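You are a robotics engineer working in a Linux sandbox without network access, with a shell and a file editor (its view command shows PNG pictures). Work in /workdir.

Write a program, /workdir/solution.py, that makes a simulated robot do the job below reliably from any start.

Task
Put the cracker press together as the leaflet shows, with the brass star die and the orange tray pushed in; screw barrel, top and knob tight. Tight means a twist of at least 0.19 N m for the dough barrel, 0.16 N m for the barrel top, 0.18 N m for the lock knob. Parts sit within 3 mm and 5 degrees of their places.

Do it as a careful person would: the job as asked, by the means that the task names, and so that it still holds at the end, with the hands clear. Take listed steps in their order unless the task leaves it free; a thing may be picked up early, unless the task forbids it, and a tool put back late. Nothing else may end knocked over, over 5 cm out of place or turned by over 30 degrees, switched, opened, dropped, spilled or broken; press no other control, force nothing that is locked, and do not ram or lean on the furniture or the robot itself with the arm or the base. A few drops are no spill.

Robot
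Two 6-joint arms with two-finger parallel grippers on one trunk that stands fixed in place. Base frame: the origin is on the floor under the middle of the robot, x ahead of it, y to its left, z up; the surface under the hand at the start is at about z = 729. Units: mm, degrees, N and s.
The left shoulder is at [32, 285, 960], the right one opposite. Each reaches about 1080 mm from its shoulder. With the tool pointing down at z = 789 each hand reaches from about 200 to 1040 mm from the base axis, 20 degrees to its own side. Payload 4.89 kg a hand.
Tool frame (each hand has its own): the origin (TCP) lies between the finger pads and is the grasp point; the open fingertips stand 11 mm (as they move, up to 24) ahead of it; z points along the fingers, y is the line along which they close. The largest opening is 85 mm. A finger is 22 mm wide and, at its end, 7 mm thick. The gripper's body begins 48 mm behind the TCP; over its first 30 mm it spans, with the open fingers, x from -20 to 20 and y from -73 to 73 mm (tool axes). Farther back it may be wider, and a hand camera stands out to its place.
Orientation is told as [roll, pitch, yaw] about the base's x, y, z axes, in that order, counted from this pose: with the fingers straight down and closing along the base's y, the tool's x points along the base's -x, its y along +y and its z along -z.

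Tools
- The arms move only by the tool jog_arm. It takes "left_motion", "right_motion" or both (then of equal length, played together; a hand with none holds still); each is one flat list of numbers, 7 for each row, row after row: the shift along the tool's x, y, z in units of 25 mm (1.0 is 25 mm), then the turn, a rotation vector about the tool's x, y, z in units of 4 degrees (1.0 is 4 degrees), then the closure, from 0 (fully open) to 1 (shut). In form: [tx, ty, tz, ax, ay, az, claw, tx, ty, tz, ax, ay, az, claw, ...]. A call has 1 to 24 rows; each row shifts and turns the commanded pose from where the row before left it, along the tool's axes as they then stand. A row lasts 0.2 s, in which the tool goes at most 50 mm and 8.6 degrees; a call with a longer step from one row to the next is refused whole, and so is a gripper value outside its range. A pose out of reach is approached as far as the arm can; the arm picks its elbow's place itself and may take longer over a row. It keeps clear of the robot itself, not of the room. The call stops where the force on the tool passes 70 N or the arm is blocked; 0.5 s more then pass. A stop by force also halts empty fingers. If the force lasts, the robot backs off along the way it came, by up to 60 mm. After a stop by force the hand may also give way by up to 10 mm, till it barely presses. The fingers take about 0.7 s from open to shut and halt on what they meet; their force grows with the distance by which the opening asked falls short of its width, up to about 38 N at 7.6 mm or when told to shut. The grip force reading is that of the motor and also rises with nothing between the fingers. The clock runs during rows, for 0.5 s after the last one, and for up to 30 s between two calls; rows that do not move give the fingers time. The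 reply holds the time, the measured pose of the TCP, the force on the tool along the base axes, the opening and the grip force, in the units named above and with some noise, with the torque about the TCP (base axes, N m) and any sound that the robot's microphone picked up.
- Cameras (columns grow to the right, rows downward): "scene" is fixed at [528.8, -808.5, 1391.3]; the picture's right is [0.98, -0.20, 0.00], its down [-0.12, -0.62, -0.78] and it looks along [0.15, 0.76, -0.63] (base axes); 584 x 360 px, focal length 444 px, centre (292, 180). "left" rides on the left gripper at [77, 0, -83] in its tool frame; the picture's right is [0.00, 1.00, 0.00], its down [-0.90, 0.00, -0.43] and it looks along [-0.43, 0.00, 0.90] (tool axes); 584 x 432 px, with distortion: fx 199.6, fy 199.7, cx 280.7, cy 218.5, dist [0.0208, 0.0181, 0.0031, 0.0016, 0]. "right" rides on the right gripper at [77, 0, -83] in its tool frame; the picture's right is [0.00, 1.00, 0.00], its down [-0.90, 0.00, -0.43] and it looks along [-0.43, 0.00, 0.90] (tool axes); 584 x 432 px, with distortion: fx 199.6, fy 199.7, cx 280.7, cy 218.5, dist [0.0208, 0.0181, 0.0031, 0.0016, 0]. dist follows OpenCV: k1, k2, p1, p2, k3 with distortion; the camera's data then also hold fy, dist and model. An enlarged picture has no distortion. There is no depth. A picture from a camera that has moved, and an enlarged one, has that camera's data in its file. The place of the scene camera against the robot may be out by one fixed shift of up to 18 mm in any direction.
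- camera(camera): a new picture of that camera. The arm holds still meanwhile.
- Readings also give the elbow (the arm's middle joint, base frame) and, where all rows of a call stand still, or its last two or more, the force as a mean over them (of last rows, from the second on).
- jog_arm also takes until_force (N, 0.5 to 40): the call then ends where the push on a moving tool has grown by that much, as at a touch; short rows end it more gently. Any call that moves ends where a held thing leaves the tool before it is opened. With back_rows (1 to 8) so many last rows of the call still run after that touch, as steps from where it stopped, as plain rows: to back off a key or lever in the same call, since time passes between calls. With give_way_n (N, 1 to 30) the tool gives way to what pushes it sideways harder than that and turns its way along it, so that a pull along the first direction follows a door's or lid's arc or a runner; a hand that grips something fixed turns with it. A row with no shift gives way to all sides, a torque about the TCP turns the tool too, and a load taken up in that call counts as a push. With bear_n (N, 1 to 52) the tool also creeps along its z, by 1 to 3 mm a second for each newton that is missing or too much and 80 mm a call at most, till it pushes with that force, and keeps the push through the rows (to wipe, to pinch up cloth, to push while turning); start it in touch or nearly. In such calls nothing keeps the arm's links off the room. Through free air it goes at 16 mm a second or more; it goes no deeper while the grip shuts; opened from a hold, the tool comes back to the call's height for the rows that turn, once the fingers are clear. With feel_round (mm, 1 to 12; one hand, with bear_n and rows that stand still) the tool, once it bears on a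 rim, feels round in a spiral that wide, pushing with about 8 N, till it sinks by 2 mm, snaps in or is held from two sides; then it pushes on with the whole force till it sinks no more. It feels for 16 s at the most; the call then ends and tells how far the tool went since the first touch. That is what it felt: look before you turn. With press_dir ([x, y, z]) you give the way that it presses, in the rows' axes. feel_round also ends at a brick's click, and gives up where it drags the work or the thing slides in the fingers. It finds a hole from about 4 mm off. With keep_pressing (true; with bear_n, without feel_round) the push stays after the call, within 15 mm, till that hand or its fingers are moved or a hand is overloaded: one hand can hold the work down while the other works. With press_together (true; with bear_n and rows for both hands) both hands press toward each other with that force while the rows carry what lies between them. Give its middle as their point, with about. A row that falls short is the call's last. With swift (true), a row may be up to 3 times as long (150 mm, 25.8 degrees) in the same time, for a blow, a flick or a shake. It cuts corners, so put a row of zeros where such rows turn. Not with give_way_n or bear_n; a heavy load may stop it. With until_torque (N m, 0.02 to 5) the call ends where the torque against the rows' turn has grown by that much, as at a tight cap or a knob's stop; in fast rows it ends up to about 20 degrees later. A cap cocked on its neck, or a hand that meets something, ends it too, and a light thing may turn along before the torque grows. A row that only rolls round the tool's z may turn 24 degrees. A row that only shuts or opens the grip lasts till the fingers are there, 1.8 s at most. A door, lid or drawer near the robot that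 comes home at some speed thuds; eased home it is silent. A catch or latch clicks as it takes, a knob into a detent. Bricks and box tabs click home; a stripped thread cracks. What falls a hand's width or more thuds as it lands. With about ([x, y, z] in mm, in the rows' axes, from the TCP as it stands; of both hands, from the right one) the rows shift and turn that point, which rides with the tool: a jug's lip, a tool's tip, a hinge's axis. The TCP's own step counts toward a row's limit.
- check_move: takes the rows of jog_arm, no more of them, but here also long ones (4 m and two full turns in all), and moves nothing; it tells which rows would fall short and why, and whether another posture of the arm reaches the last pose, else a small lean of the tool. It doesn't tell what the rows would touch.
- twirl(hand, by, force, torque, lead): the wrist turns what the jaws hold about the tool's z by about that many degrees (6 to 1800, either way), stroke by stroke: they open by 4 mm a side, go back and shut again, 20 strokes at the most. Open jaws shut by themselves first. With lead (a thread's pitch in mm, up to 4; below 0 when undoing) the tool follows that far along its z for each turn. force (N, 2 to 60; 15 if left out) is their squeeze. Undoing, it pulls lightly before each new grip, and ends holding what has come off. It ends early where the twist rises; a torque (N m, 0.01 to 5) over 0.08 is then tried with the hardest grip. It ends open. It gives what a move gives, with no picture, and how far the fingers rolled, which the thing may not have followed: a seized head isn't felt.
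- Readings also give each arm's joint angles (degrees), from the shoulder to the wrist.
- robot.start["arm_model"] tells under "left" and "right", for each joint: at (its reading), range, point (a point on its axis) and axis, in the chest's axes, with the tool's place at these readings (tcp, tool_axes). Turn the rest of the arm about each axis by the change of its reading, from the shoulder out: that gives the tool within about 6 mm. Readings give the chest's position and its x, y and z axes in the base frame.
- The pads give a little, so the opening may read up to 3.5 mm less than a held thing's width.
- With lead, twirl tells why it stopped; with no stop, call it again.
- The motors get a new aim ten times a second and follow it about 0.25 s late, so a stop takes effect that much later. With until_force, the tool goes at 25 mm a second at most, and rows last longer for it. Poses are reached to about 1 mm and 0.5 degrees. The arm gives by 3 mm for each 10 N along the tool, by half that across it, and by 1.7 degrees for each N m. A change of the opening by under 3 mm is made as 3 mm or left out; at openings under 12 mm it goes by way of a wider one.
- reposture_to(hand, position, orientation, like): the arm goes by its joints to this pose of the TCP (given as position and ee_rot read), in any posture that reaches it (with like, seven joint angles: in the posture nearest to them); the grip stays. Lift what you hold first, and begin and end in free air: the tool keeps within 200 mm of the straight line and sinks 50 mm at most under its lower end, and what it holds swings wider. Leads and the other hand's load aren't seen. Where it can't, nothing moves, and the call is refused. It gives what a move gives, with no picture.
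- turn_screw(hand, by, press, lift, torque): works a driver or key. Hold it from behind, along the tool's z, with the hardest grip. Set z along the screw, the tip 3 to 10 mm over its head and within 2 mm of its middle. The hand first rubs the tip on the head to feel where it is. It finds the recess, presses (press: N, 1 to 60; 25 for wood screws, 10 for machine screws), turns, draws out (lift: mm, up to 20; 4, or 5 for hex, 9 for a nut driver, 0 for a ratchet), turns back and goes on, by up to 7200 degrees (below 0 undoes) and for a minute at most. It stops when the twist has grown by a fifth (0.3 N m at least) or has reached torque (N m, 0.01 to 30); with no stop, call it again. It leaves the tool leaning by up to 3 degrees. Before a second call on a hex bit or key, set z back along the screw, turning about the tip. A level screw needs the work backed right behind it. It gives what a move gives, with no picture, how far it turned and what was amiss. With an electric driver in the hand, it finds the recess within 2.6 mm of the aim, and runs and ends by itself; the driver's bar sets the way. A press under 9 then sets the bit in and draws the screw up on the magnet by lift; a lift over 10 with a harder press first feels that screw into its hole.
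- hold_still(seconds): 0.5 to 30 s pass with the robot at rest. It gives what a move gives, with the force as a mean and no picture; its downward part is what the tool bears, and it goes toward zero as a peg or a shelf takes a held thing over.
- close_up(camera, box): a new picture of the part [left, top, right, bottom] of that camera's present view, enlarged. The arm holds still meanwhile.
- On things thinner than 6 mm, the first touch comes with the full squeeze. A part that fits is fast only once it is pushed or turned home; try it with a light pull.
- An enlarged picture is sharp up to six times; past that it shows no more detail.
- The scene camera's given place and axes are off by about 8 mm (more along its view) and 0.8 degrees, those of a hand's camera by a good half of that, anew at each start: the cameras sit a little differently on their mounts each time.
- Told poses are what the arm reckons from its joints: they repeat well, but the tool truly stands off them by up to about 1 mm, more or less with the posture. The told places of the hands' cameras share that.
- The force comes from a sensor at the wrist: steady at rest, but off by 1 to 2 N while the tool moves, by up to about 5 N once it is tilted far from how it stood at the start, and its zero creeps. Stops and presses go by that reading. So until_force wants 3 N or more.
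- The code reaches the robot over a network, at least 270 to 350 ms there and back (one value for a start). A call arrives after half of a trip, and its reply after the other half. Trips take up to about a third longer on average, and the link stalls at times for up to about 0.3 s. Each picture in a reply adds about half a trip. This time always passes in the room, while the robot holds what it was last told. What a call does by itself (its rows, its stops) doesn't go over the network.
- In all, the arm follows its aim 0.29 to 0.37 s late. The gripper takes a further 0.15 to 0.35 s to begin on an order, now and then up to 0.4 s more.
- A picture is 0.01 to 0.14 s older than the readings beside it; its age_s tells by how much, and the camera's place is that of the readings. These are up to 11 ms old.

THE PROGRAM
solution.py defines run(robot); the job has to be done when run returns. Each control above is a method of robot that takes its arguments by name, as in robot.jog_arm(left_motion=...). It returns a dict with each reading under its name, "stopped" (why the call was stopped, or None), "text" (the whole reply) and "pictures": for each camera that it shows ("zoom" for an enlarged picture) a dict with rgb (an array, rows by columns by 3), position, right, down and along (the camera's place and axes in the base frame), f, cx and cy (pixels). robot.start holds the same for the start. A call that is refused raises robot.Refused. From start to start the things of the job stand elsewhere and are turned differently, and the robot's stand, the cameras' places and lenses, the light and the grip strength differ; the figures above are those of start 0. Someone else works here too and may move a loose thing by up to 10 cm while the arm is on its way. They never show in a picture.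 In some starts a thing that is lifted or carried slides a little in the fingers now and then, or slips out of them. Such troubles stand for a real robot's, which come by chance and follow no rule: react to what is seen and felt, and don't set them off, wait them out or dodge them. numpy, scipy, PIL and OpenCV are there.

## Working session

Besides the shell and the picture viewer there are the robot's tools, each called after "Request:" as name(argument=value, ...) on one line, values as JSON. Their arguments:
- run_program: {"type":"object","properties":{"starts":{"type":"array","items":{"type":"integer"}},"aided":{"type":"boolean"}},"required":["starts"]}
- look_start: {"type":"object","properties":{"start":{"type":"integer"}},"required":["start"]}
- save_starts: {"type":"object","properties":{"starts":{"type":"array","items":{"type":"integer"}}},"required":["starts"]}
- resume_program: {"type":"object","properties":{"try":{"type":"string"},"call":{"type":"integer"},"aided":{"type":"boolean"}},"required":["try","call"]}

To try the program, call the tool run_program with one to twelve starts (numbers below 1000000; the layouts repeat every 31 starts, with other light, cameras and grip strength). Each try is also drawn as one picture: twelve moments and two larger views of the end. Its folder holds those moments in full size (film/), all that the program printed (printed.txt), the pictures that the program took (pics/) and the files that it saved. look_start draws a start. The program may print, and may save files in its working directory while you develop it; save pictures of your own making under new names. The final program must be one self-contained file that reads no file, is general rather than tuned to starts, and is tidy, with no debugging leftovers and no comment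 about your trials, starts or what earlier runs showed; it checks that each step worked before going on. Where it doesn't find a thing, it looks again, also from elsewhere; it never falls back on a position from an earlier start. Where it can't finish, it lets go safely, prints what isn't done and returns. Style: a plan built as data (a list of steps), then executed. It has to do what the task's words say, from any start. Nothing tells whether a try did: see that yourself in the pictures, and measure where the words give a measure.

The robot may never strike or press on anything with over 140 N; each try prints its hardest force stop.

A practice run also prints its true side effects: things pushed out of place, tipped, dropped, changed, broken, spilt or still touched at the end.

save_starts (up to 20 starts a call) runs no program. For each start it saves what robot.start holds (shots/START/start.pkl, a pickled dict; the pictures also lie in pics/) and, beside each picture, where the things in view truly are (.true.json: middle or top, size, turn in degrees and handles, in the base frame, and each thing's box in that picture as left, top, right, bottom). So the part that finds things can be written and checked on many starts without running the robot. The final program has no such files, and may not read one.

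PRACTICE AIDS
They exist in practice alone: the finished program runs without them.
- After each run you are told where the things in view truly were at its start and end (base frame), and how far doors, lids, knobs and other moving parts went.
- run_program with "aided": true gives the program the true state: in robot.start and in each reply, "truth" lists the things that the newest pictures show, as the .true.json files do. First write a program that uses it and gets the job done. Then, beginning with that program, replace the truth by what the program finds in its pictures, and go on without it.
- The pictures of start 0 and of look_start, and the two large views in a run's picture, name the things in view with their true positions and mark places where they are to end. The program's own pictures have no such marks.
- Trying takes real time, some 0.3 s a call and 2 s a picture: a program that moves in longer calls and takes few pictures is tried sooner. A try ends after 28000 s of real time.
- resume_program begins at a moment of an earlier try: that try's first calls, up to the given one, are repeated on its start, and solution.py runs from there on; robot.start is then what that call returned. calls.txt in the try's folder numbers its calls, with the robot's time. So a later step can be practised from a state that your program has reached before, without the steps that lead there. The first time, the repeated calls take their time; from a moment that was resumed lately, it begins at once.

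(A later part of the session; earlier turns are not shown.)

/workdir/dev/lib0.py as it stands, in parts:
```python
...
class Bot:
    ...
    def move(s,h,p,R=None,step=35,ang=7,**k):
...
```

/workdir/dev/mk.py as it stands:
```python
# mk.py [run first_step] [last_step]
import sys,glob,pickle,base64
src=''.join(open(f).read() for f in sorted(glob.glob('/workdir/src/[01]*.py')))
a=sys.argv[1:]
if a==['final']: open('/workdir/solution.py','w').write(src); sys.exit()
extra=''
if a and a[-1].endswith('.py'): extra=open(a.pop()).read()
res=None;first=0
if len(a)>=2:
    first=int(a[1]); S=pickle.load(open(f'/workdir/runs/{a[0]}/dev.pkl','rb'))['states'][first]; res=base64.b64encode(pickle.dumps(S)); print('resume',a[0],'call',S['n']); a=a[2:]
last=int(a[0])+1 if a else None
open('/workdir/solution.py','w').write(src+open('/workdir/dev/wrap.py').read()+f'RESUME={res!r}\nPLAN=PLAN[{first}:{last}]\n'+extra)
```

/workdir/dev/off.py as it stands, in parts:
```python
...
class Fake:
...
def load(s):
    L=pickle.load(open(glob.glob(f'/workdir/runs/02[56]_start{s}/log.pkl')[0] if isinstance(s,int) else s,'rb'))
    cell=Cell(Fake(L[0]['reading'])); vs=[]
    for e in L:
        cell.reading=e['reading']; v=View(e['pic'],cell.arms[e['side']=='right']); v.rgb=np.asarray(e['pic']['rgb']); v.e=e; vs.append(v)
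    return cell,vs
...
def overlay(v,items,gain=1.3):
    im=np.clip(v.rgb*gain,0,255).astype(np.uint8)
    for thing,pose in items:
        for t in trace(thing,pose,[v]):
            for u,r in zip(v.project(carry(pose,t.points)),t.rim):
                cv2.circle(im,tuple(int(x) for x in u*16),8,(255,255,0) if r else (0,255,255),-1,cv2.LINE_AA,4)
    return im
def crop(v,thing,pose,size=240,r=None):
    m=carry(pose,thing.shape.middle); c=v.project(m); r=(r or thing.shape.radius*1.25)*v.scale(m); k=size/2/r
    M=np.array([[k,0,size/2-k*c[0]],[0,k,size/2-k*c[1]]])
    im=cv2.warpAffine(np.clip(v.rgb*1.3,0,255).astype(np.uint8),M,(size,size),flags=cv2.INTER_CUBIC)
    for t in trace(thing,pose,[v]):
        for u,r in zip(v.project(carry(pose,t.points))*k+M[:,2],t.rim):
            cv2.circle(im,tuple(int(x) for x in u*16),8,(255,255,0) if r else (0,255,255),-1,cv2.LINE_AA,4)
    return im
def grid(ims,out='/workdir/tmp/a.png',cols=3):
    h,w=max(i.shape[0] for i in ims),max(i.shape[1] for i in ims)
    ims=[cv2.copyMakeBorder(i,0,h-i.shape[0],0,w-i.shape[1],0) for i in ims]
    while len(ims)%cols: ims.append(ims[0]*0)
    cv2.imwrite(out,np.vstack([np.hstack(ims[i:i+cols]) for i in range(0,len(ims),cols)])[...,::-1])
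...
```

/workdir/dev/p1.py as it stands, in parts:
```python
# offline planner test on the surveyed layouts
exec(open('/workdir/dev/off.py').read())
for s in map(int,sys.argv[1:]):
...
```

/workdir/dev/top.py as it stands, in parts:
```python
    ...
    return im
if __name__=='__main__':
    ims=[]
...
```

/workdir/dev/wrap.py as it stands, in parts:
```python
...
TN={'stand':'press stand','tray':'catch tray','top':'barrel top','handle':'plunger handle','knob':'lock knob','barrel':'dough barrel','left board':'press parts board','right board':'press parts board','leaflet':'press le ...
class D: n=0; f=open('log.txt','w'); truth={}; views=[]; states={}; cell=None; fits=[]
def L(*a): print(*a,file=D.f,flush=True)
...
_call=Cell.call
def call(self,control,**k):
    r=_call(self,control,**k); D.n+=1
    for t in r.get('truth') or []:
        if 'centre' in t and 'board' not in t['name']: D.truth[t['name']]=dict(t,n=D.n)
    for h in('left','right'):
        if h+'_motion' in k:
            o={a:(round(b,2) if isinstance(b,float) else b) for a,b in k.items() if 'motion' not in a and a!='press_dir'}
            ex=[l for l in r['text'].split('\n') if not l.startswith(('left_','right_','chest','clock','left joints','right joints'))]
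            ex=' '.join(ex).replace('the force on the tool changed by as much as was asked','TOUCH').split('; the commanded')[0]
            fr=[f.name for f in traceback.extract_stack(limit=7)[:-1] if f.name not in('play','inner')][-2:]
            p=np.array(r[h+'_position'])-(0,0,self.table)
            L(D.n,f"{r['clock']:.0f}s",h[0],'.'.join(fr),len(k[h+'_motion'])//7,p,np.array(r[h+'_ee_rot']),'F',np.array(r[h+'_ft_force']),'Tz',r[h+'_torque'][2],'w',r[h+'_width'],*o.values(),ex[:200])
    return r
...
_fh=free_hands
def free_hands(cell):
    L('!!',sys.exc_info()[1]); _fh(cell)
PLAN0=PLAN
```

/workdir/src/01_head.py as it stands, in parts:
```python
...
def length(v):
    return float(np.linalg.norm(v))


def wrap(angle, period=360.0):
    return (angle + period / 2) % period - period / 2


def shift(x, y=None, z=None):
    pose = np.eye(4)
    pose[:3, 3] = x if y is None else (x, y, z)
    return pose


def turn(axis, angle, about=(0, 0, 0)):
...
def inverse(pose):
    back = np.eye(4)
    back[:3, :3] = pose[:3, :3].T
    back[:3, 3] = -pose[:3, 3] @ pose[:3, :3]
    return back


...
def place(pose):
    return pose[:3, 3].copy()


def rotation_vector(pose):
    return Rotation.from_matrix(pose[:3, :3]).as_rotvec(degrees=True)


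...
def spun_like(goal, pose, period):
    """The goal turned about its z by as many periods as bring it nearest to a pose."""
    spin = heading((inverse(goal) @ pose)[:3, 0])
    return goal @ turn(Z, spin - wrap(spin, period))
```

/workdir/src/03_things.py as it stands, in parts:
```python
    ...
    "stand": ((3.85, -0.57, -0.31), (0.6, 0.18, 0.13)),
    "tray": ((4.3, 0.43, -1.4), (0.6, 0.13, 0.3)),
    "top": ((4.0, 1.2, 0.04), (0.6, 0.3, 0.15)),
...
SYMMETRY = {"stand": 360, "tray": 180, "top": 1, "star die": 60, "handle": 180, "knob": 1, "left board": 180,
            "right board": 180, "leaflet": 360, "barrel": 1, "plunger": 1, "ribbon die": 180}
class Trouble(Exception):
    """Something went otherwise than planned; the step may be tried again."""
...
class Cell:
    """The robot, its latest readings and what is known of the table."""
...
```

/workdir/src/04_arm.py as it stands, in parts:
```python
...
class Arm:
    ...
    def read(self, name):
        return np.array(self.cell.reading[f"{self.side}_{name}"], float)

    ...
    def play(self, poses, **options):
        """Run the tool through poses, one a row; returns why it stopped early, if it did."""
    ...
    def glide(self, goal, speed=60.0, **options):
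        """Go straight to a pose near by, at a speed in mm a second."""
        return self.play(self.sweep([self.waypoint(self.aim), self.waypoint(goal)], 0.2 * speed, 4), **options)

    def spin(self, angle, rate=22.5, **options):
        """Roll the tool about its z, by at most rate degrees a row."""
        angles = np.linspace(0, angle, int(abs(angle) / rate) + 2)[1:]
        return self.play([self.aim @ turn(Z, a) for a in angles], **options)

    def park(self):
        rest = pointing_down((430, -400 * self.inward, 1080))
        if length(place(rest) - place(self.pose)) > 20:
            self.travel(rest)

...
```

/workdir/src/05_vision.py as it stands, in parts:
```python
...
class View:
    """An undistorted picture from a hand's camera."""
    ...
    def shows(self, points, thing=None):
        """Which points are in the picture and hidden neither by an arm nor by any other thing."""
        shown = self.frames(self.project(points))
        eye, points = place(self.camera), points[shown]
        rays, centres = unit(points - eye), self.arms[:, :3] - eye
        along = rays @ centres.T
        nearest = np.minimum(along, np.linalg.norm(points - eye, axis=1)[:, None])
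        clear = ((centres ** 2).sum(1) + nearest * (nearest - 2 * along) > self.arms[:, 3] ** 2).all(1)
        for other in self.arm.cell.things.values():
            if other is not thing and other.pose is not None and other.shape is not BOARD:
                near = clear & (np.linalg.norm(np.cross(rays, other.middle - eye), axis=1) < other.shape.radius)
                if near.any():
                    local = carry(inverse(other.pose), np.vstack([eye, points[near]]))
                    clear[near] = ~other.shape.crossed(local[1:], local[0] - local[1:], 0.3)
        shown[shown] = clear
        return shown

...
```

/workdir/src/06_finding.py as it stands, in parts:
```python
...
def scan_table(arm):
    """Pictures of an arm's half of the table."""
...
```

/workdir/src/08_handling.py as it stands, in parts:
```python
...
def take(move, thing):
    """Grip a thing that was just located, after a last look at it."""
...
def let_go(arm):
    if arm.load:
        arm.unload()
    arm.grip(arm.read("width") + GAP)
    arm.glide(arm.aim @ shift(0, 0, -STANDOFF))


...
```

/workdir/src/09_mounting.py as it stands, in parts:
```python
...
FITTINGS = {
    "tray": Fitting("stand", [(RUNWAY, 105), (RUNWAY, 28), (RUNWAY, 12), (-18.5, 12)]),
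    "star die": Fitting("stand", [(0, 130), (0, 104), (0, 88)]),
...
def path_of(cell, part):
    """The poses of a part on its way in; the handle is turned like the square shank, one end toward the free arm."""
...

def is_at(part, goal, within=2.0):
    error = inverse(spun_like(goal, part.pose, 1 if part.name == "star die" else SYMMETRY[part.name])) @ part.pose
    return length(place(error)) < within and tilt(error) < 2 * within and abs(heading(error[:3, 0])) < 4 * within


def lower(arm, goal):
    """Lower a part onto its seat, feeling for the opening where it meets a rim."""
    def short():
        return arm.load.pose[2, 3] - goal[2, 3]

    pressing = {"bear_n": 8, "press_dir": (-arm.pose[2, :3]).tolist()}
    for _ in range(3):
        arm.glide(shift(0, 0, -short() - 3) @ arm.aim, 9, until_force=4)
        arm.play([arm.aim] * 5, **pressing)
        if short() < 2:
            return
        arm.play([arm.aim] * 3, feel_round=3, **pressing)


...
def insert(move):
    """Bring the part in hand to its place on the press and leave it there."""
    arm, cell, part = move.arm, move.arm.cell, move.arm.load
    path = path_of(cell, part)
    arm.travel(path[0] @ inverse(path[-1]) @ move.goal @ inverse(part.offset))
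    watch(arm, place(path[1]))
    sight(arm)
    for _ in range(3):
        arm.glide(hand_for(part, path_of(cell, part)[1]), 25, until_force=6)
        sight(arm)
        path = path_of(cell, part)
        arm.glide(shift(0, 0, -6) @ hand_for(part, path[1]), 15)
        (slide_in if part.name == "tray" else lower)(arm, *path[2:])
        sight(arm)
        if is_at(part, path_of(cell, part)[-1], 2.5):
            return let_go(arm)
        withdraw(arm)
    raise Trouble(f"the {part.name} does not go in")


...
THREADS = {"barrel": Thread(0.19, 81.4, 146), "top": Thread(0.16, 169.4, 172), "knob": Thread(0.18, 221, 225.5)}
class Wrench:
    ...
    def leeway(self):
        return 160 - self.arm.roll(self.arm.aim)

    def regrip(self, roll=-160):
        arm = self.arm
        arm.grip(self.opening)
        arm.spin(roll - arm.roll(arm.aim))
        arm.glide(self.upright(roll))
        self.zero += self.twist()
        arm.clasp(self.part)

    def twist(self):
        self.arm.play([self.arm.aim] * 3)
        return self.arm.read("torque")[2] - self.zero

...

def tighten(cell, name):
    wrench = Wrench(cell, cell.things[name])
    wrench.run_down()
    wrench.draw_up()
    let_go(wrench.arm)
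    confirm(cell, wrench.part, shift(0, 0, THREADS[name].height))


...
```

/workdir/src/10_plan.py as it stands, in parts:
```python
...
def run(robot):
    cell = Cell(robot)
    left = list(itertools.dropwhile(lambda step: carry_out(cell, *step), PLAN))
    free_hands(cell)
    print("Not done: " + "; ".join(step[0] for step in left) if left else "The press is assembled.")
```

View /workdir/tmp/a.png

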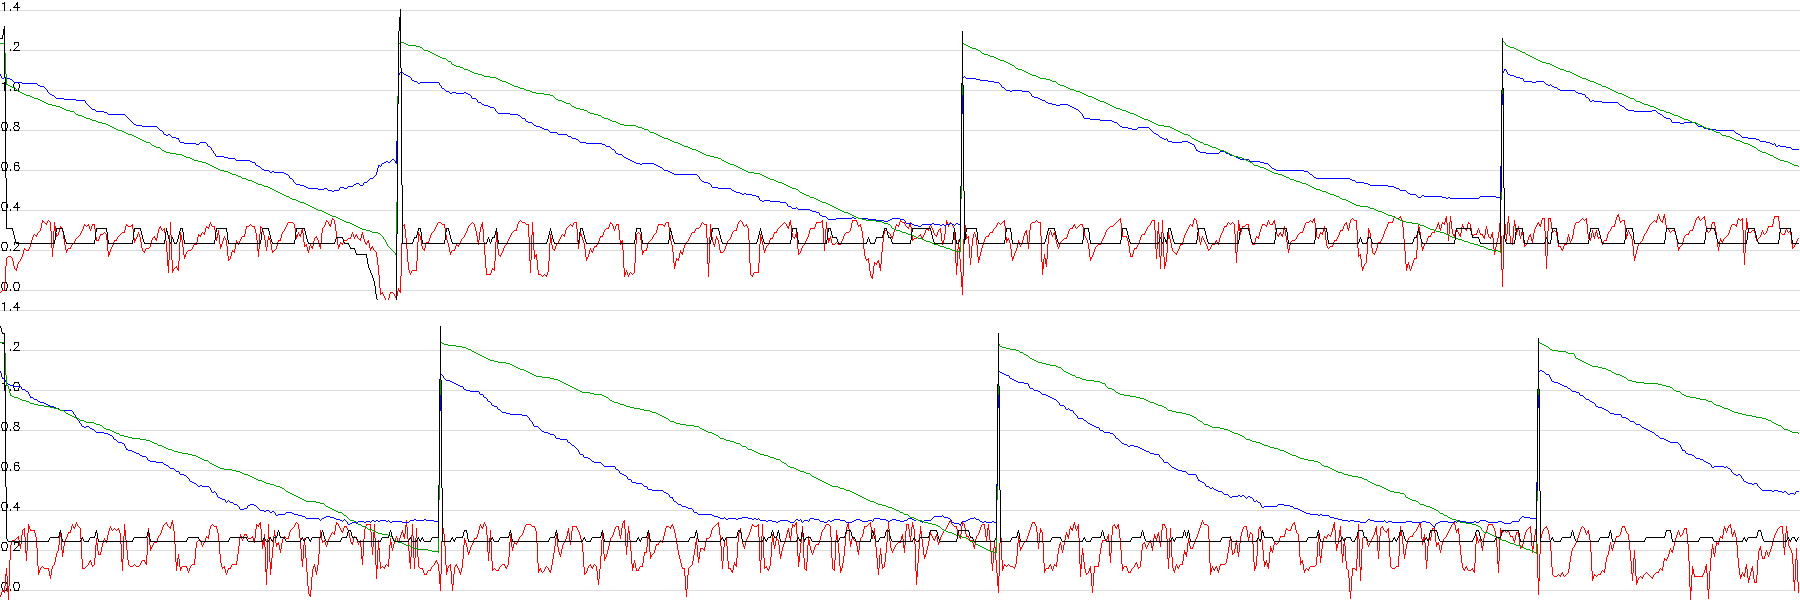

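```bash
cd /workdir && cat > dev/lg <<'E'
#!/bin/bash
# lg run step [from] [to]
awk -v s="$2" '/^== /{f=($2==s)} f' /workdir/runs/$1/log.txt | grep -v 'face.travel\|park.travel\|scan_table.travel\|take.grip\|regrip.grip\|regrip.spin\|regrip.glide\|take.travel\|let_go.glide' | sed 's/  */ /g; s/\[ /[/g; s/ \]/]/g; s/stopped in row//; s/(\(left\|right\) hand)//; s/the torque grew.*/TORQUE/; s/true //' | awk '!(/study/ && p==$3){print} {p=(/study/)?$3:""}' | cut -c1-${W:-170} | sed -n "${3:-1},${4:-400}p"
E
chmod +x dev/lg; bash dev/lg 028_start15 1 | cut -c1-140
```

```text
== 1 slide the tray in 50 cpu 24
 #25 study stand q 0.81 [794.5 -98.4 46.3] tilt 0.0 yaw -96.3 err [-0.5 0.6 0.3] tilt 0 yaw -96.0
 #27 study tray q 0.70 [918.7 135.3 17.8] tilt 1.0 yaw 93.2 err [-0.3 0.3 0.8] tilt 0 yaw 94.0
 #29 take tray q 0.75 [918.8 135.2 17.7] tilt 1.1 yaw 93.2 err [-0.2 0.2 0.7] tilt 0 yaw 94.0
 #30 take tray q 0.79 [918.2 135.3 19.] tilt 0.2 yaw 93.6 err [-0.8 0.3 2.] tilt 0 yaw 94.0
67 181s l reach_for.glide 13 [876.4 132.9 33.4] [-0.1 -12.1 3.7] F [-0.5 0.5 1.1] Tz -0.02 w 85.2 5 
68 182s l clasp.grip 1 [876.4 132.9 33.7] [-0.1 -12.1 3.7] F [-0.5 0.7 1.4] Tz -0.02 w 76.0 
69 186s l pick_up.glide 12 [876.8 133.4 83.] [-0.1 -12.1 3.7] F [-0.1 0.8 0.] Tz -0.05 w 76.0 
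70 191s l insert.travel 22 [665. -84. 128.5] [0. -12. -6.2] F [-0.8 0.2 0.4] Tz -0.02 w 76.0 
 #31 anchor_views stand q 0.76 [795.2 -98.4 47.] tilt 0.0 yaw -96.3 err [0.2 0.6 1.] tilt 0 yaw -96.0
 #32 measure_load tray q 0.63 [707. -88.4 112.8] tilt 0.2 yaw 83.6 err [-1. 0.6 0.8] tilt 0 yaw 84.0
74 202s l insert.glide 19 [664.7 -84.1 52.6] [0. -12. -6.2] F [-0.1 0.3 0.7] Tz -0.01 w 76.0 6 
 #33 anchor_views stand q 0.69 [795. -98.6 47.2] tilt 0.0 yaw -96.3 err [0. 0.4 1.3] tilt 0 yaw -96.0
 #34 measure_load tray q 0.70 [706.6 -89.1 37.2] tilt 0.6 yaw 83.2 err [-1.4 -0.1 1.2] tilt 0 yaw 84.0
77 205s l insert.glide 5 [664.9 -84. 47.1] [-0.4 -12.1 -5.6] F [-0.6 0.6 0.6] Tz -0.02 w 76.0 
78 208s l slide_in.glide 12 [664.3 -84.3 37.2] [-0.3 -12.5 -5.5] F [0.1 0.7 1.] Tz -0.01 w 76.0 4  11 : TOUCH
79 210s l slide_in.glide 5 [664.4 -84.2 37.7] [-0.5 -12.1 -5.5] F [0.1 0.3 1.4] Tz -0.01 w 76.0 
80 215s l slide_in.glide 20 [746.6 -93.5 38.1] [-0.8 -12.2 -5.4] F [-1.4 0.5 1.] Tz 0.0 w 76.0 8 
81 218s l slide_in.glide 13 [752.2 -94.5 38.6] [-0.9 -12.2 -5.4] F [-1. 0.3 0.2] Tz -0.03 w 76.0 5  9 : TOUCH
 #35 anchor_views stand q 0.76 [795.4 -98.4 47.4] tilt 0.0 yaw -96.3 err [0.4 0.6 1.5] tilt 0 yaw -96.0
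 #36 measure_load tray q 0.38 [794.1 -99.2 23.5] tilt 0.4 yaw 84.0 err [-0.9 -0.2 1.6] tilt 1 yaw 84.0
 #37 measure_load tray q 0.38 [794.1 -99.3 23.5] tilt 0.4 yaw 84.0 err [-0.9 -0.3 1.5] tilt 1 yaw 84.0
84 224s l withdraw.glide 21 [664.9 -83.9 37.8] [-0.9 -12.2 -5.5] F [-0.4 -0.4 1.1] Tz -0.09 w 76.0 15 
85 227s l withdraw.glide 7 [665.1 -84. 53.3] [-0.9 -12.2 -5.4] F [-0.4 0.6 -0.4] Tz -0.02 w 76.0 15 
86 229s l insert.glide 5 [665.1 -84.1 53.] [-0.4 -11.9 -6.] F [-0.2 0.2 -0.2] Tz -0.01 w 76.0 6 
 #38 anchor_views stand q 0.69 [795. -98.3 47.3] tilt 0.0 yaw -96.3 err [-0. 0.7 1.3] tilt 0 yaw -96.0
 #39 measure_load tray q 0.69 [706.9 -88.6 37.3] tilt 0.3 yaw 83.4 err [-1.1 0.4 1.3] tilt 0 yaw 84.0
89 232s l insert.glide 5 [664.1 -84.3 46.5] [-0.5 -11.9 -5.4] F [-0.9 0.8 0.6] Tz -0.04 w 76.0 
90 235s l slide_in.glide 11 [664.9 -84.6 37.4] [-0.4 -12.1 -5.4] F [-0.2 0.8 1.5] Tz -0.01 w 76.0 4  10 : TOUCH
91 237s l slide_in.glide 5 [665.1 -84.4 37.9] [-0.6 -11.8 -5.8] F [-0.9 0.2 1.] Tz 0.0 w 76.0 
92 242s l slide_in.glide 20 [745.7 -92.8 37.9] [-0.6 -11.7 -5.8] F [-0.8 0.4 -0.5] Tz -0.01 w 76.0 8 
93 244s l slide_in.glide 13 [752.7 -93.4 37.8] [-0.6 -11.6 -5.9] F [-1.6 0.6 0.] Tz -0.02 w 76.0 5  9 : TOUCH
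 #40 anchor_views stand q 0.76 [795.2 -98.4 47.6] tilt 0.0 yaw -96.3 err [0.2 0.6 1.7] tilt 0 yaw -96.0
 #41 measure_load tray q 0.39 [794.2 -98.4 22.8] tilt 0.3 yaw 83.7 err [-1.8 -0.4 1.8] tilt 0 yaw 84.0
 #42 measure_load tray q 0.39 [794.2 -98.4 22.8] tilt 0.3 yaw 83.7 err [-1.8 -0.4 1.8] tilt 0 yaw 84.0
96 251s l withdraw.glide 21 [665.1 -84.6 38.3] [-0.6 -11.7 -5.8] F [0. 0.5 0.] Tz -0.02 w 76.0 15 
97 253s l withdraw.glide 6 [665. -84.7 52.1] [-0.6 -11.6 -5.8] F [-0.9 0.5 -0.1] Tz -0.03 w 76.0 15 
98 255s l insert.glide 5 [665. -84.5 52.9] [-0.6 -11.6 -5.8] F [-0.5 0.2 0.1] Tz -0.03 w 76.0 6 
 #43 anchor_views stand q 0.66 [795.1 -98.6 47.3] tilt 0.0 yaw -96.3 err [0.1 0.4 1.4] tilt 0 yaw -96.0
 #44 measure_load tray q 0.41 [712.8 -89.8 36.6] tilt 1.6 yaw 82.8 err [-4.2 0.2 0.7] tilt 0 yaw 84.0
 #45 measure_load tray q 0.67 [715.8 -90.5 36.9] tilt 0.3 yaw 83.7 err [-1.2 -0.5 0.9] tilt 0 yaw 84.0
101 259s l insert.glide 7 [655.7 -82.5 47.8] [-0.9 -11.8 -5.4] F [-0.6 0.6 0.2] Tz -0.02 w 76.0 
102 263s l slide_in.glide 12 [655.2 -82.9 35.8] [-0.9 -12.2 -5.3] F [-0.7 0.2 3.6] Tz 0.01 w 76.0 4 
103 265s l slide_in.glide 5 [655.2 -82.9 36.1] [-1. -12. -5.3] F [-0.3 0.4 1.9] Tz 0.0 w 76.0 
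104 269s l slide_in.glide 20 [730.5 -92. 38.3] [-0.5 -11.6 -5.3] F [-0.6 0.1 3.] Tz -0.02 w 76.0 8  19 : TOUCH
 #46 anchor_views stand q 0.76 [795.3 -98.7 47.6] tilt 0.0 yaw -96.3 err [0.3 0.3 1.7] tilt 0 yaw -96.0
 #47 measure_load tray q 0.39 [780.9 -96.5 25.1] tilt 2.5 yaw 85.9 err [-1.1 0.5 0.2] tilt 4 yaw 85.0
 #48 measure_load tray q 0.46 [781.7 -97.3 26.3] tilt 4.6 yaw 84.8 err [-0.3 -0.3 1.3] tilt 4 yaw 85.0
107 275s l withdraw.glide 19 [654.4 -82.9 35.7] [-1. -11.8 -5.7] F [0.1 0.6 0.1] Tz -0.01 w 76.0 15 
108 278s l withdraw.glide 6 [654.3 -82.7 50.4] [-1. -11.8 -5.7] F [-0.4 1. -0.6] Tz -0.03 w 76.0 15 
!! the tray does not go in
110 288s l set_down.travel 24 [742.8 101. 148.7] [-0.1 -6.5 -57.1] F [-0.3 0.3 -0.2] Tz -0.01 w 76.0 
111 292s l set_down.travel 15 [835.7 174.2 80.9] [-1.6 -7.3 -90.] F [-0.2 0.2 -0.4] Tz 0.0 w 76.0 
 #49 measure_load tray q 0.67 [834.6 120.6 62.8] tilt 2.2 yaw -1.2 err [-0.4 -2.4 -1.2] tilt 1 yaw 0.0
113 296s l set_down.glide 11 [834.7 177.1 44.6] [-0.3 -6.1 -89.2] F [0. 0.2 -0.3] Tz -0.01 w 76.0 4 
114 299s l set_down.glide 20 [834.8 176.8 33.9] [-0.3 -6.1 -88.9] F [-0.5 -0.1 0.8] Tz 0.03 w 76.0 3.5  13 : TOUCH
115 301s l let_go.grip 1 [834.7 176.8 33.9] [0.2 -5.9 -88.9] F [-0.2 0.8 -0.2] Tz 0.01 w 85.2 
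 #50 study stand q 0.83 [794.4 -98.2 46.3] tilt 0.0 yaw -96.3 err [-0.6 0.8 0.4] tilt 0 yaw -96.0
 #52 study tray q 0.78 [835. 125.8 18.] tilt 0.5 yaw 1.1 err [-0. -0.2 1.1] tilt 0 yaw 1.0
 #54 take tray q 0.85 [835.5 127.5 18.6] tilt 0.5 yaw 1.1 err [0.5 1.5 1.7] tilt 0 yaw 1.0
 #55 take tray q 0.84 [835.3 127.6 18.8] tilt 0.1 yaw 1.2 err [0.3 1.6 1.9] tilt 0 yaw 1.0
130 342s l reach_for.glide 13 [834.1 169.8 33.7] [-0.2 -12. -88.9] F [0. 0.6 0.2] Tz -0.01 w 85.2 5 
131 344s l clasp.grip 1 [834.1 169.9 34.] [-0.2 -12. -88.9] F [0.1 0.2 0.8] Tz -0.01 w 76.0 
132 346s l pick_up.glide 12 [834.3 169.6 64.9] [-0.1 -12. -88.9] F [0.1 0.8 -0.3] Tz -0.04 w 66.5  7 : the held thing left the tool
!! the tray slipped out of the fingers
133 348s l let_go.grip 1 [834.4 169.6 65.] [-0.2 -12. -88.9] F [0.3 1.1 -0.3] Tz -0.04 w 85.2 
 #56 study stand q 0.80 [794.7 -98.3 46.3] tilt 0.0 yaw -96.3 err [-0.3 0.7 0.4] tilt 0 yaw -96.0
 #58 study tray q 0.42 [834.8 122.2 31.] tilt 9.2 yaw 2.1 err [-1.2 -4.8 14.] tilt 0 yaw 1.0
 #60 search tray q 0.84 [835.1 127.1 18.3] tilt 0.9 yaw 1.4 err [-0.9 0.1 1.3] tilt 0 yaw 1.0
 #61 study tray q 0.75 [835.1 127. 18.3] tilt 0.7 yaw 1.6 err [-0.9 -0. 1.4] tilt 0 yaw 1.0
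 #63 take tray q 0.85 [835.7 128.6 18.9] tilt 0.6 yaw 1.6 err [-0.3 1.6 1.9] tilt 0 yaw 1.0
 #64 take tray q 0.82 [835.5 128.6 19.3] tilt 0.2 yaw 1.5 err [-0.5 1.6 2.3] tilt 0 yaw 1.0
159 414s l reach_for.glide 13 [834.4 169.9 34.1] [-0.1 -11.8 -88.4] F [-0.2 0.9 0.5] Tz 0.01 w 85.2 5 
160 416s l clasp.grip 1 [834.4 170. 34.4] [-0.1 -11.8 -88.4] F [0.1 0.9 1.] Tz -0.01 w 76.0 
161 418s l pick_up.glide 12 [834.2 170.1 78.4] [-0.1 -11.8 -88.4] F [0.1 1.1 0.] Tz -0.01 w 66.5  10 : the held thing left the tool
!! the tray slipped out of the fingers
162 420s l let_go.grip 1 [834.2 170.1 78.2] [-0.1 -11.8 -88.4] F [0.1 1.1 -0.5] Tz -0.01 w 85.2 
 #65 study stand q 0.82 [794.5 -98.3 46.] tilt 0.0 yaw -96.2 err [-0.5 0.7 0.] tilt 0 yaw -96.0
 #67 study tray q 0.20 [838.8 125.3 53.9] tilt 16.3 yaw 1.7 err [3.8 -3.7 36.9] tilt 0 yaw 2.0
 #69 search tray q 0.84 [834.9 129.2 18.] tilt 1.8 yaw 1.8 err [-0.1 0.2 1.] tilt 0 yaw 2.0
 #70 study tray q 0.80 [834.8 129.7 18.3] tilt 0.7 yaw 1.7 err [-0.2 0.7 1.3] tilt 0 yaw 2.0
 #72 take tray q 0.84 [835.1 130.4 18.5] tilt 0.7 yaw 1.7 err [0.1 1.4 1.5] tilt 0 yaw 2.0
 #73 take tray q 0.85 [835.1 130.6 18.8] tilt 0.2 yaw 1.9 err [0.1 1.6 1.9] tilt 0 yaw 2.0
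187 485s l reach_for.glide 13 [833.8 172.3 32.8] [0.3 -12.1 -88.5] F [-0.2 0.4 0.] Tz 0.0 w 85.2 5 
188 487s l clasp.grip 1 [834.1 172.2 33.3] [0.1 -11.7 -88.4] F [-0.5 0.1 0.1] Tz 0.0 w 76.0 
189 490s l pick_up.glide 12 [833.8 172.5 82.9] [0.1 -11.6 -88.4] F [0.3 1. -0.8] Tz -0.01 w 76.0 
190 496s l insert.travel 24 [694. 12.1 150.] [0.2 -9.2 -33.9] F [-0.1 0.8 -0.4] Tz 0.01 w 76.0 
191 499s l insert.travel 12 [665.3 -83.5 127.9] [0. -11.6 -6.2] F [-0.5 0.9 -0.3] Tz -0.01 w 76.0 
 #74 anchor_views stand q 0.77 [795.4 -98.5 47.] tilt 0.0 yaw -96.2 err [0.4 0.5 1.] tilt 0 yaw -96.0
 #75 measure_load tray q 0.63 [708.1 -87.9 112.7] tilt 0.0 yaw 84.0 err [0.1 0.1 0.7] tilt 0 yaw 84.0
195 510s l insert.glide 19 [664.7 -84.1 52.3] [0. -11.6 -6.2] F [-0.2 0.9 -0.3] Tz -0.03 w 76.0 6 
 #76 anchor_views stand q 0.68 [795.2 -98.6 47.4] tilt 0.0 yaw -96.2 err [0.2 0.4 1.4] tilt 0 yaw -96.0
 #77 measure_load tray q 0.70 [707. -88.8 37.3] tilt 0.6 yaw 83.6 err [-1. 0.2 1.3] tilt 0 yaw 84.0
198 513s l insert.glide 5 [664.8 -83.7 47.5] [-0.7 -11.3 -6.] F [-0.1 0.7 -0.7] Tz -0.01 w 76.0 
199 516s l slide_in.glide 12 [665.1 -84.2 36.9] [-0.4 -11.9 -6.] F [-1.1 0.4 0.4] Tz 0.0 w 76.0 4  12 : TOUCH
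200 518s l slide_in.glide 5 [663.9 -83.7 37.7] [-0.6 -11.5 -6.] F [-0.5 0.3 0.2] Tz -0.02 w 76.0 
201 523s l slide_in.glide 20 [746.7 -92.5 37.7] [-0.7 -11.5 -6.] F [-0.9 0.2 -0.4] Tz 0.0 w 76.0 8 
202 526s l slide_in.glide 13 [752.4 -93.2 37.7] [-0.7 -11.4 -6.] F [-0.8 0.7 -0.7] Tz -0.06 w 76.0 5  9 : TOUCH
 #78 anchor_views stand q 0.75 [795.4 -98.4 47.5] tilt 0.0 yaw -96.2 err [0.4 0.6 1.5] tilt 0 yaw -96.0
 #79 measure_load tray q 0.40 [794.7 -98.2 22.7] tilt 0.1 yaw 84.0 err [-0.3 -0.2 1.7] tilt 1 yaw 84.0
 #80 measure_load tray q 0.40 [794.7 -98.2 22.7] tilt 0.1 yaw 83.9 err [-0.3 -0.2 1.7] tilt 1 yaw 84.0
205 529s l let_go.grip 1 [752.4 -93.2 37.8] [-0.7 -11.4 -6.] F [-0.7 0.5 -0.2] Tz -0.02 w 85.2 
 #81 anchor_views stand q 0.81 [794.6 -98.2 46.1] tilt 0.0 yaw -96.2 err [-0.4 0.8 0.1] tilt 0 yaw -96.0
 #82 confirm tray q 0.60 [796.5 -97.4 20.9] tilt 2.4 yaw 83.6 err [1.5 0.6 -0.] tilt 0 yaw 84.0
```

```bash
cd /workdir && cat > dev/see.py <<'E'
exec(open('/workdir/dev/off.py').read())
class Run:
    def __init__(s,name): s.D=pickle.load(open(f'/workdir/runs/{name}/dev.pkl','rb')); s.fits=s.D['fits']
    def cell(s,S,cell=None):
        cell=cell or Cell(Fake(S['reading'])); cell.reading=S['reading']; cell.table,cell.left_wall=S['table'],S['wall']
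        for n,(o,c) in S['things'].items():
            t=cell.things[n]; t.offset=o; t.carrier=None if c is None else cell.things.get(c) or cell.arms[c=='right']
        for arm,d in zip(cell.arms,S['arms']):
            arm.__dict__.update(d); arm.load=next((t for t in cell.things.values() if t.carrier is arm),None); arm.span=arm.read('width')
        return cell
    def views(s,ids):
        cell=None; vs=[]
        for i in ids:
            e=s.D['views'][i]; cell=s.cell(e['state'],cell); rgb=cv2.imdecode(e['pic']['rgb'],1)[...,::-1].copy()
            v=View(dict(e['pic'],rgb=rgb),cell.arms[e['side']=='right']); v.rgb=rgb; v.truth=e['truth']; vs.append(v)
        return cell,vs
    def fit(s,k):
        f=s.fits[k]; cell,vs=s.views([i for i,_ in f['views']])
        for v,(_,c) in zip(vs,f['views']): v.camera=c
        return cell,vs,cell.things[f['name']],f
if __name__=='__main__':
    ims=[]; size=int(os.environ.get('S',300))
    for a in sys.argv[1:]:
        if 'start' in a: R=Run(a); continue
        cell,vs,th,f=R.fit(int(a))
        for v in vs[:4]:
            im=overlay(v,[] if 'RAW' in os.environ else [(th,f['pose'])]) if 'FULL' in os.environ else crop(v,th,f['pose'],size)
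            cv2.putText(im,f"{a} {f['q']:.2f}",(3,14),0,0.5,(255,0,255)); ims.append(im)
    grid(ims,cols=int(os.environ.get('C',5)))
E
S=380 C=4 python dev/see.py 028_start15 27 34 37 82
```

```text
(no output)
```

View /workdir/tmp/a.png

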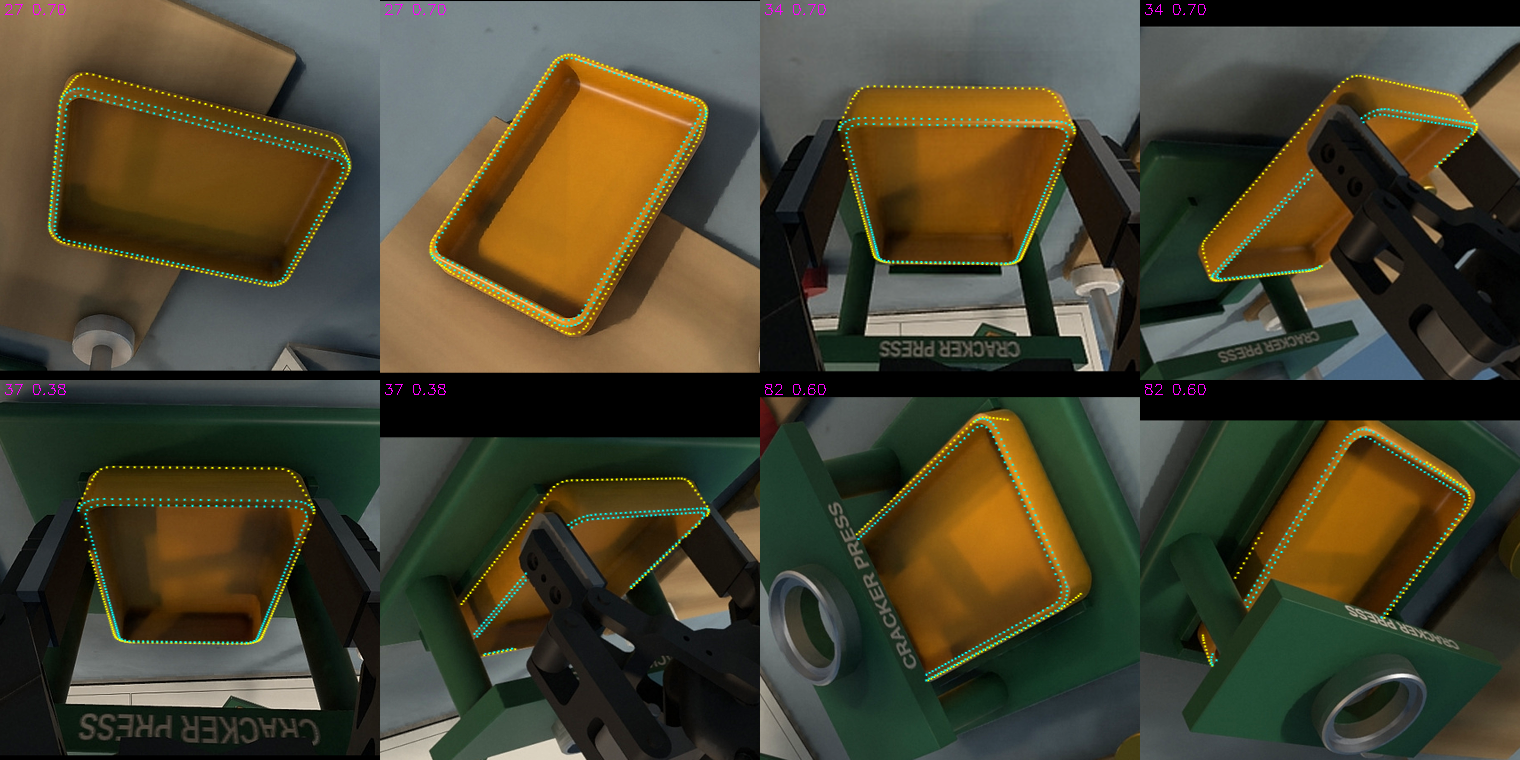

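```bash
cd /workdir && cat > dev/ed.py <<'E'
import glob
def sub(f,a,b,n=1):
    f=f if '/' in f else glob.glob(f'/workdir/src/{f}*')[0]
    s=open(f).read(); assert a in s,(f,a); open(f,'w').write(s.replace(a,b,n))
def cut(f,a,b,new):
    f=f if '/' in f else glob.glob(f'/workdir/src/{f}*')[0]
    s=open(f).read(); i=s.index(a); j=s.index(b,i+1) if b else len(s); open(f,'w').write(s[:i]+new+s[j:])
E
python - <<'E'
exec(open('dev/ed.py').read())
sub('05','local[0] - local[1:], 0.3)','local[0] - local[1:], -1.2)')
sub('03','"tray": ((4.3, 0.43, -1.4), (0.6, 0.13, 0.3))','"tray": ((4.1, 0.43, -1.3), (0.9, 0.14, 0.35))')
cut('09','    def twist(self):','def tighten(','''    def twist(self, angle=0):
        """Turn on by an angle and feel the twist that then stands."""
        self.arm.play([self.arm.aim @ turn(Z, share * angle) for share in (0.3, 0.7, 1, 1, 1)])
        return -self.arm.read("torque")[2] - self.zero

    def run_down(self):
        """Turn the part, stroke by stroke, until it begins to resist."""
        self.regrip()
        for _ in range(16):
            if self.arm.spin(self.leeway(), 15, bear_n=4, until_torque=0.1) and self.twist(4) > 0.08:
                return
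            if self.leeway() < 40:
                self.regrip()
        raise Trouble(f"the thread of the {self.part.name} does not take")

    def draw_up(self):
        """Tighten the part until, in a fresh grip, it at once resists with well over the twist that counts as tight."""
        tight = THREADS[self.part.name].tight
        for fresh in range(4):
            self.regrip()
            twists = [self.twist(4)]
            while len(twists) < 20 and twists[-1] < tight + 0.1:
                twists.append(self.twist(np.clip(80 * (tight + 0.1 - max(twists)), 4, 15)))
            if fresh and max(twists[:8]) > tight + 0.05:
                return
        raise Trouble(f"the {self.part.name} does not get tight")


''')
cut('09','def is_at(','def lower(','''def is_at(part, goal):
    """Whether a part is seen where it would be if it sat at a goal."""
    error = inverse(spun_like(goal, part.pose, 1 if part.name == "star die" else SYMMETRY[part.name])) @ part.pose
    return length(place(error)[:2]) < 2.5 and abs(error[2, 3]) < 2.3 and length(rotation_vector(error) * (1, 1, 0.4)) < 4.5


''')
sub('09','[-1], 2.5)','[-1])',2)
sub('09','(-18.5, 12)','(-19, 12)')
sub('09','''        path = path_of(cell, part)
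        arm.glide(shift(0, 0, -6)''','''        if length(place(part.offset @ move.grip)) > 7:
            raise Trouble(f"the {part.name} has slid in the fingers")
        path = path_of(cell, part)
        arm.glide(shift(0, 0, -6)''')
sub('dev/wrap.py','''    r=_call(self,control,**k); D.n+=1
''','''    if self.reading['clock']-self.robot.start['clock']>D.limit or D.troubles>D.most: raise Abort
    r=_call(self,control,**k); D.n+=1
''')
sub('dev/wrap.py','class D: ','class Abort(Exception): pass\nclass D: limit=2400; most=1; troubles=0; ')
sub('dev/wrap.py',"'w',r[h+'_width'],","'w',r[h+'_width'],r[h+'_grasp_force'] if 'clasp' in fr else '',")
sub('dev/wrap.py',"_fh(cell)\nPLAN0","D.troubles+=sys.exc_info()[1] is not None and not any(w in str(sys.exc_info()[1]) for w in('slipped','slid ','no longer')); _fh(cell)\n_run=run\ndef run(robot):\n    try: _run(robot)\n    except Abort: print('ABORT')\nPLAN0")
E
python dev/mk.py
```

```text
(no output)
```

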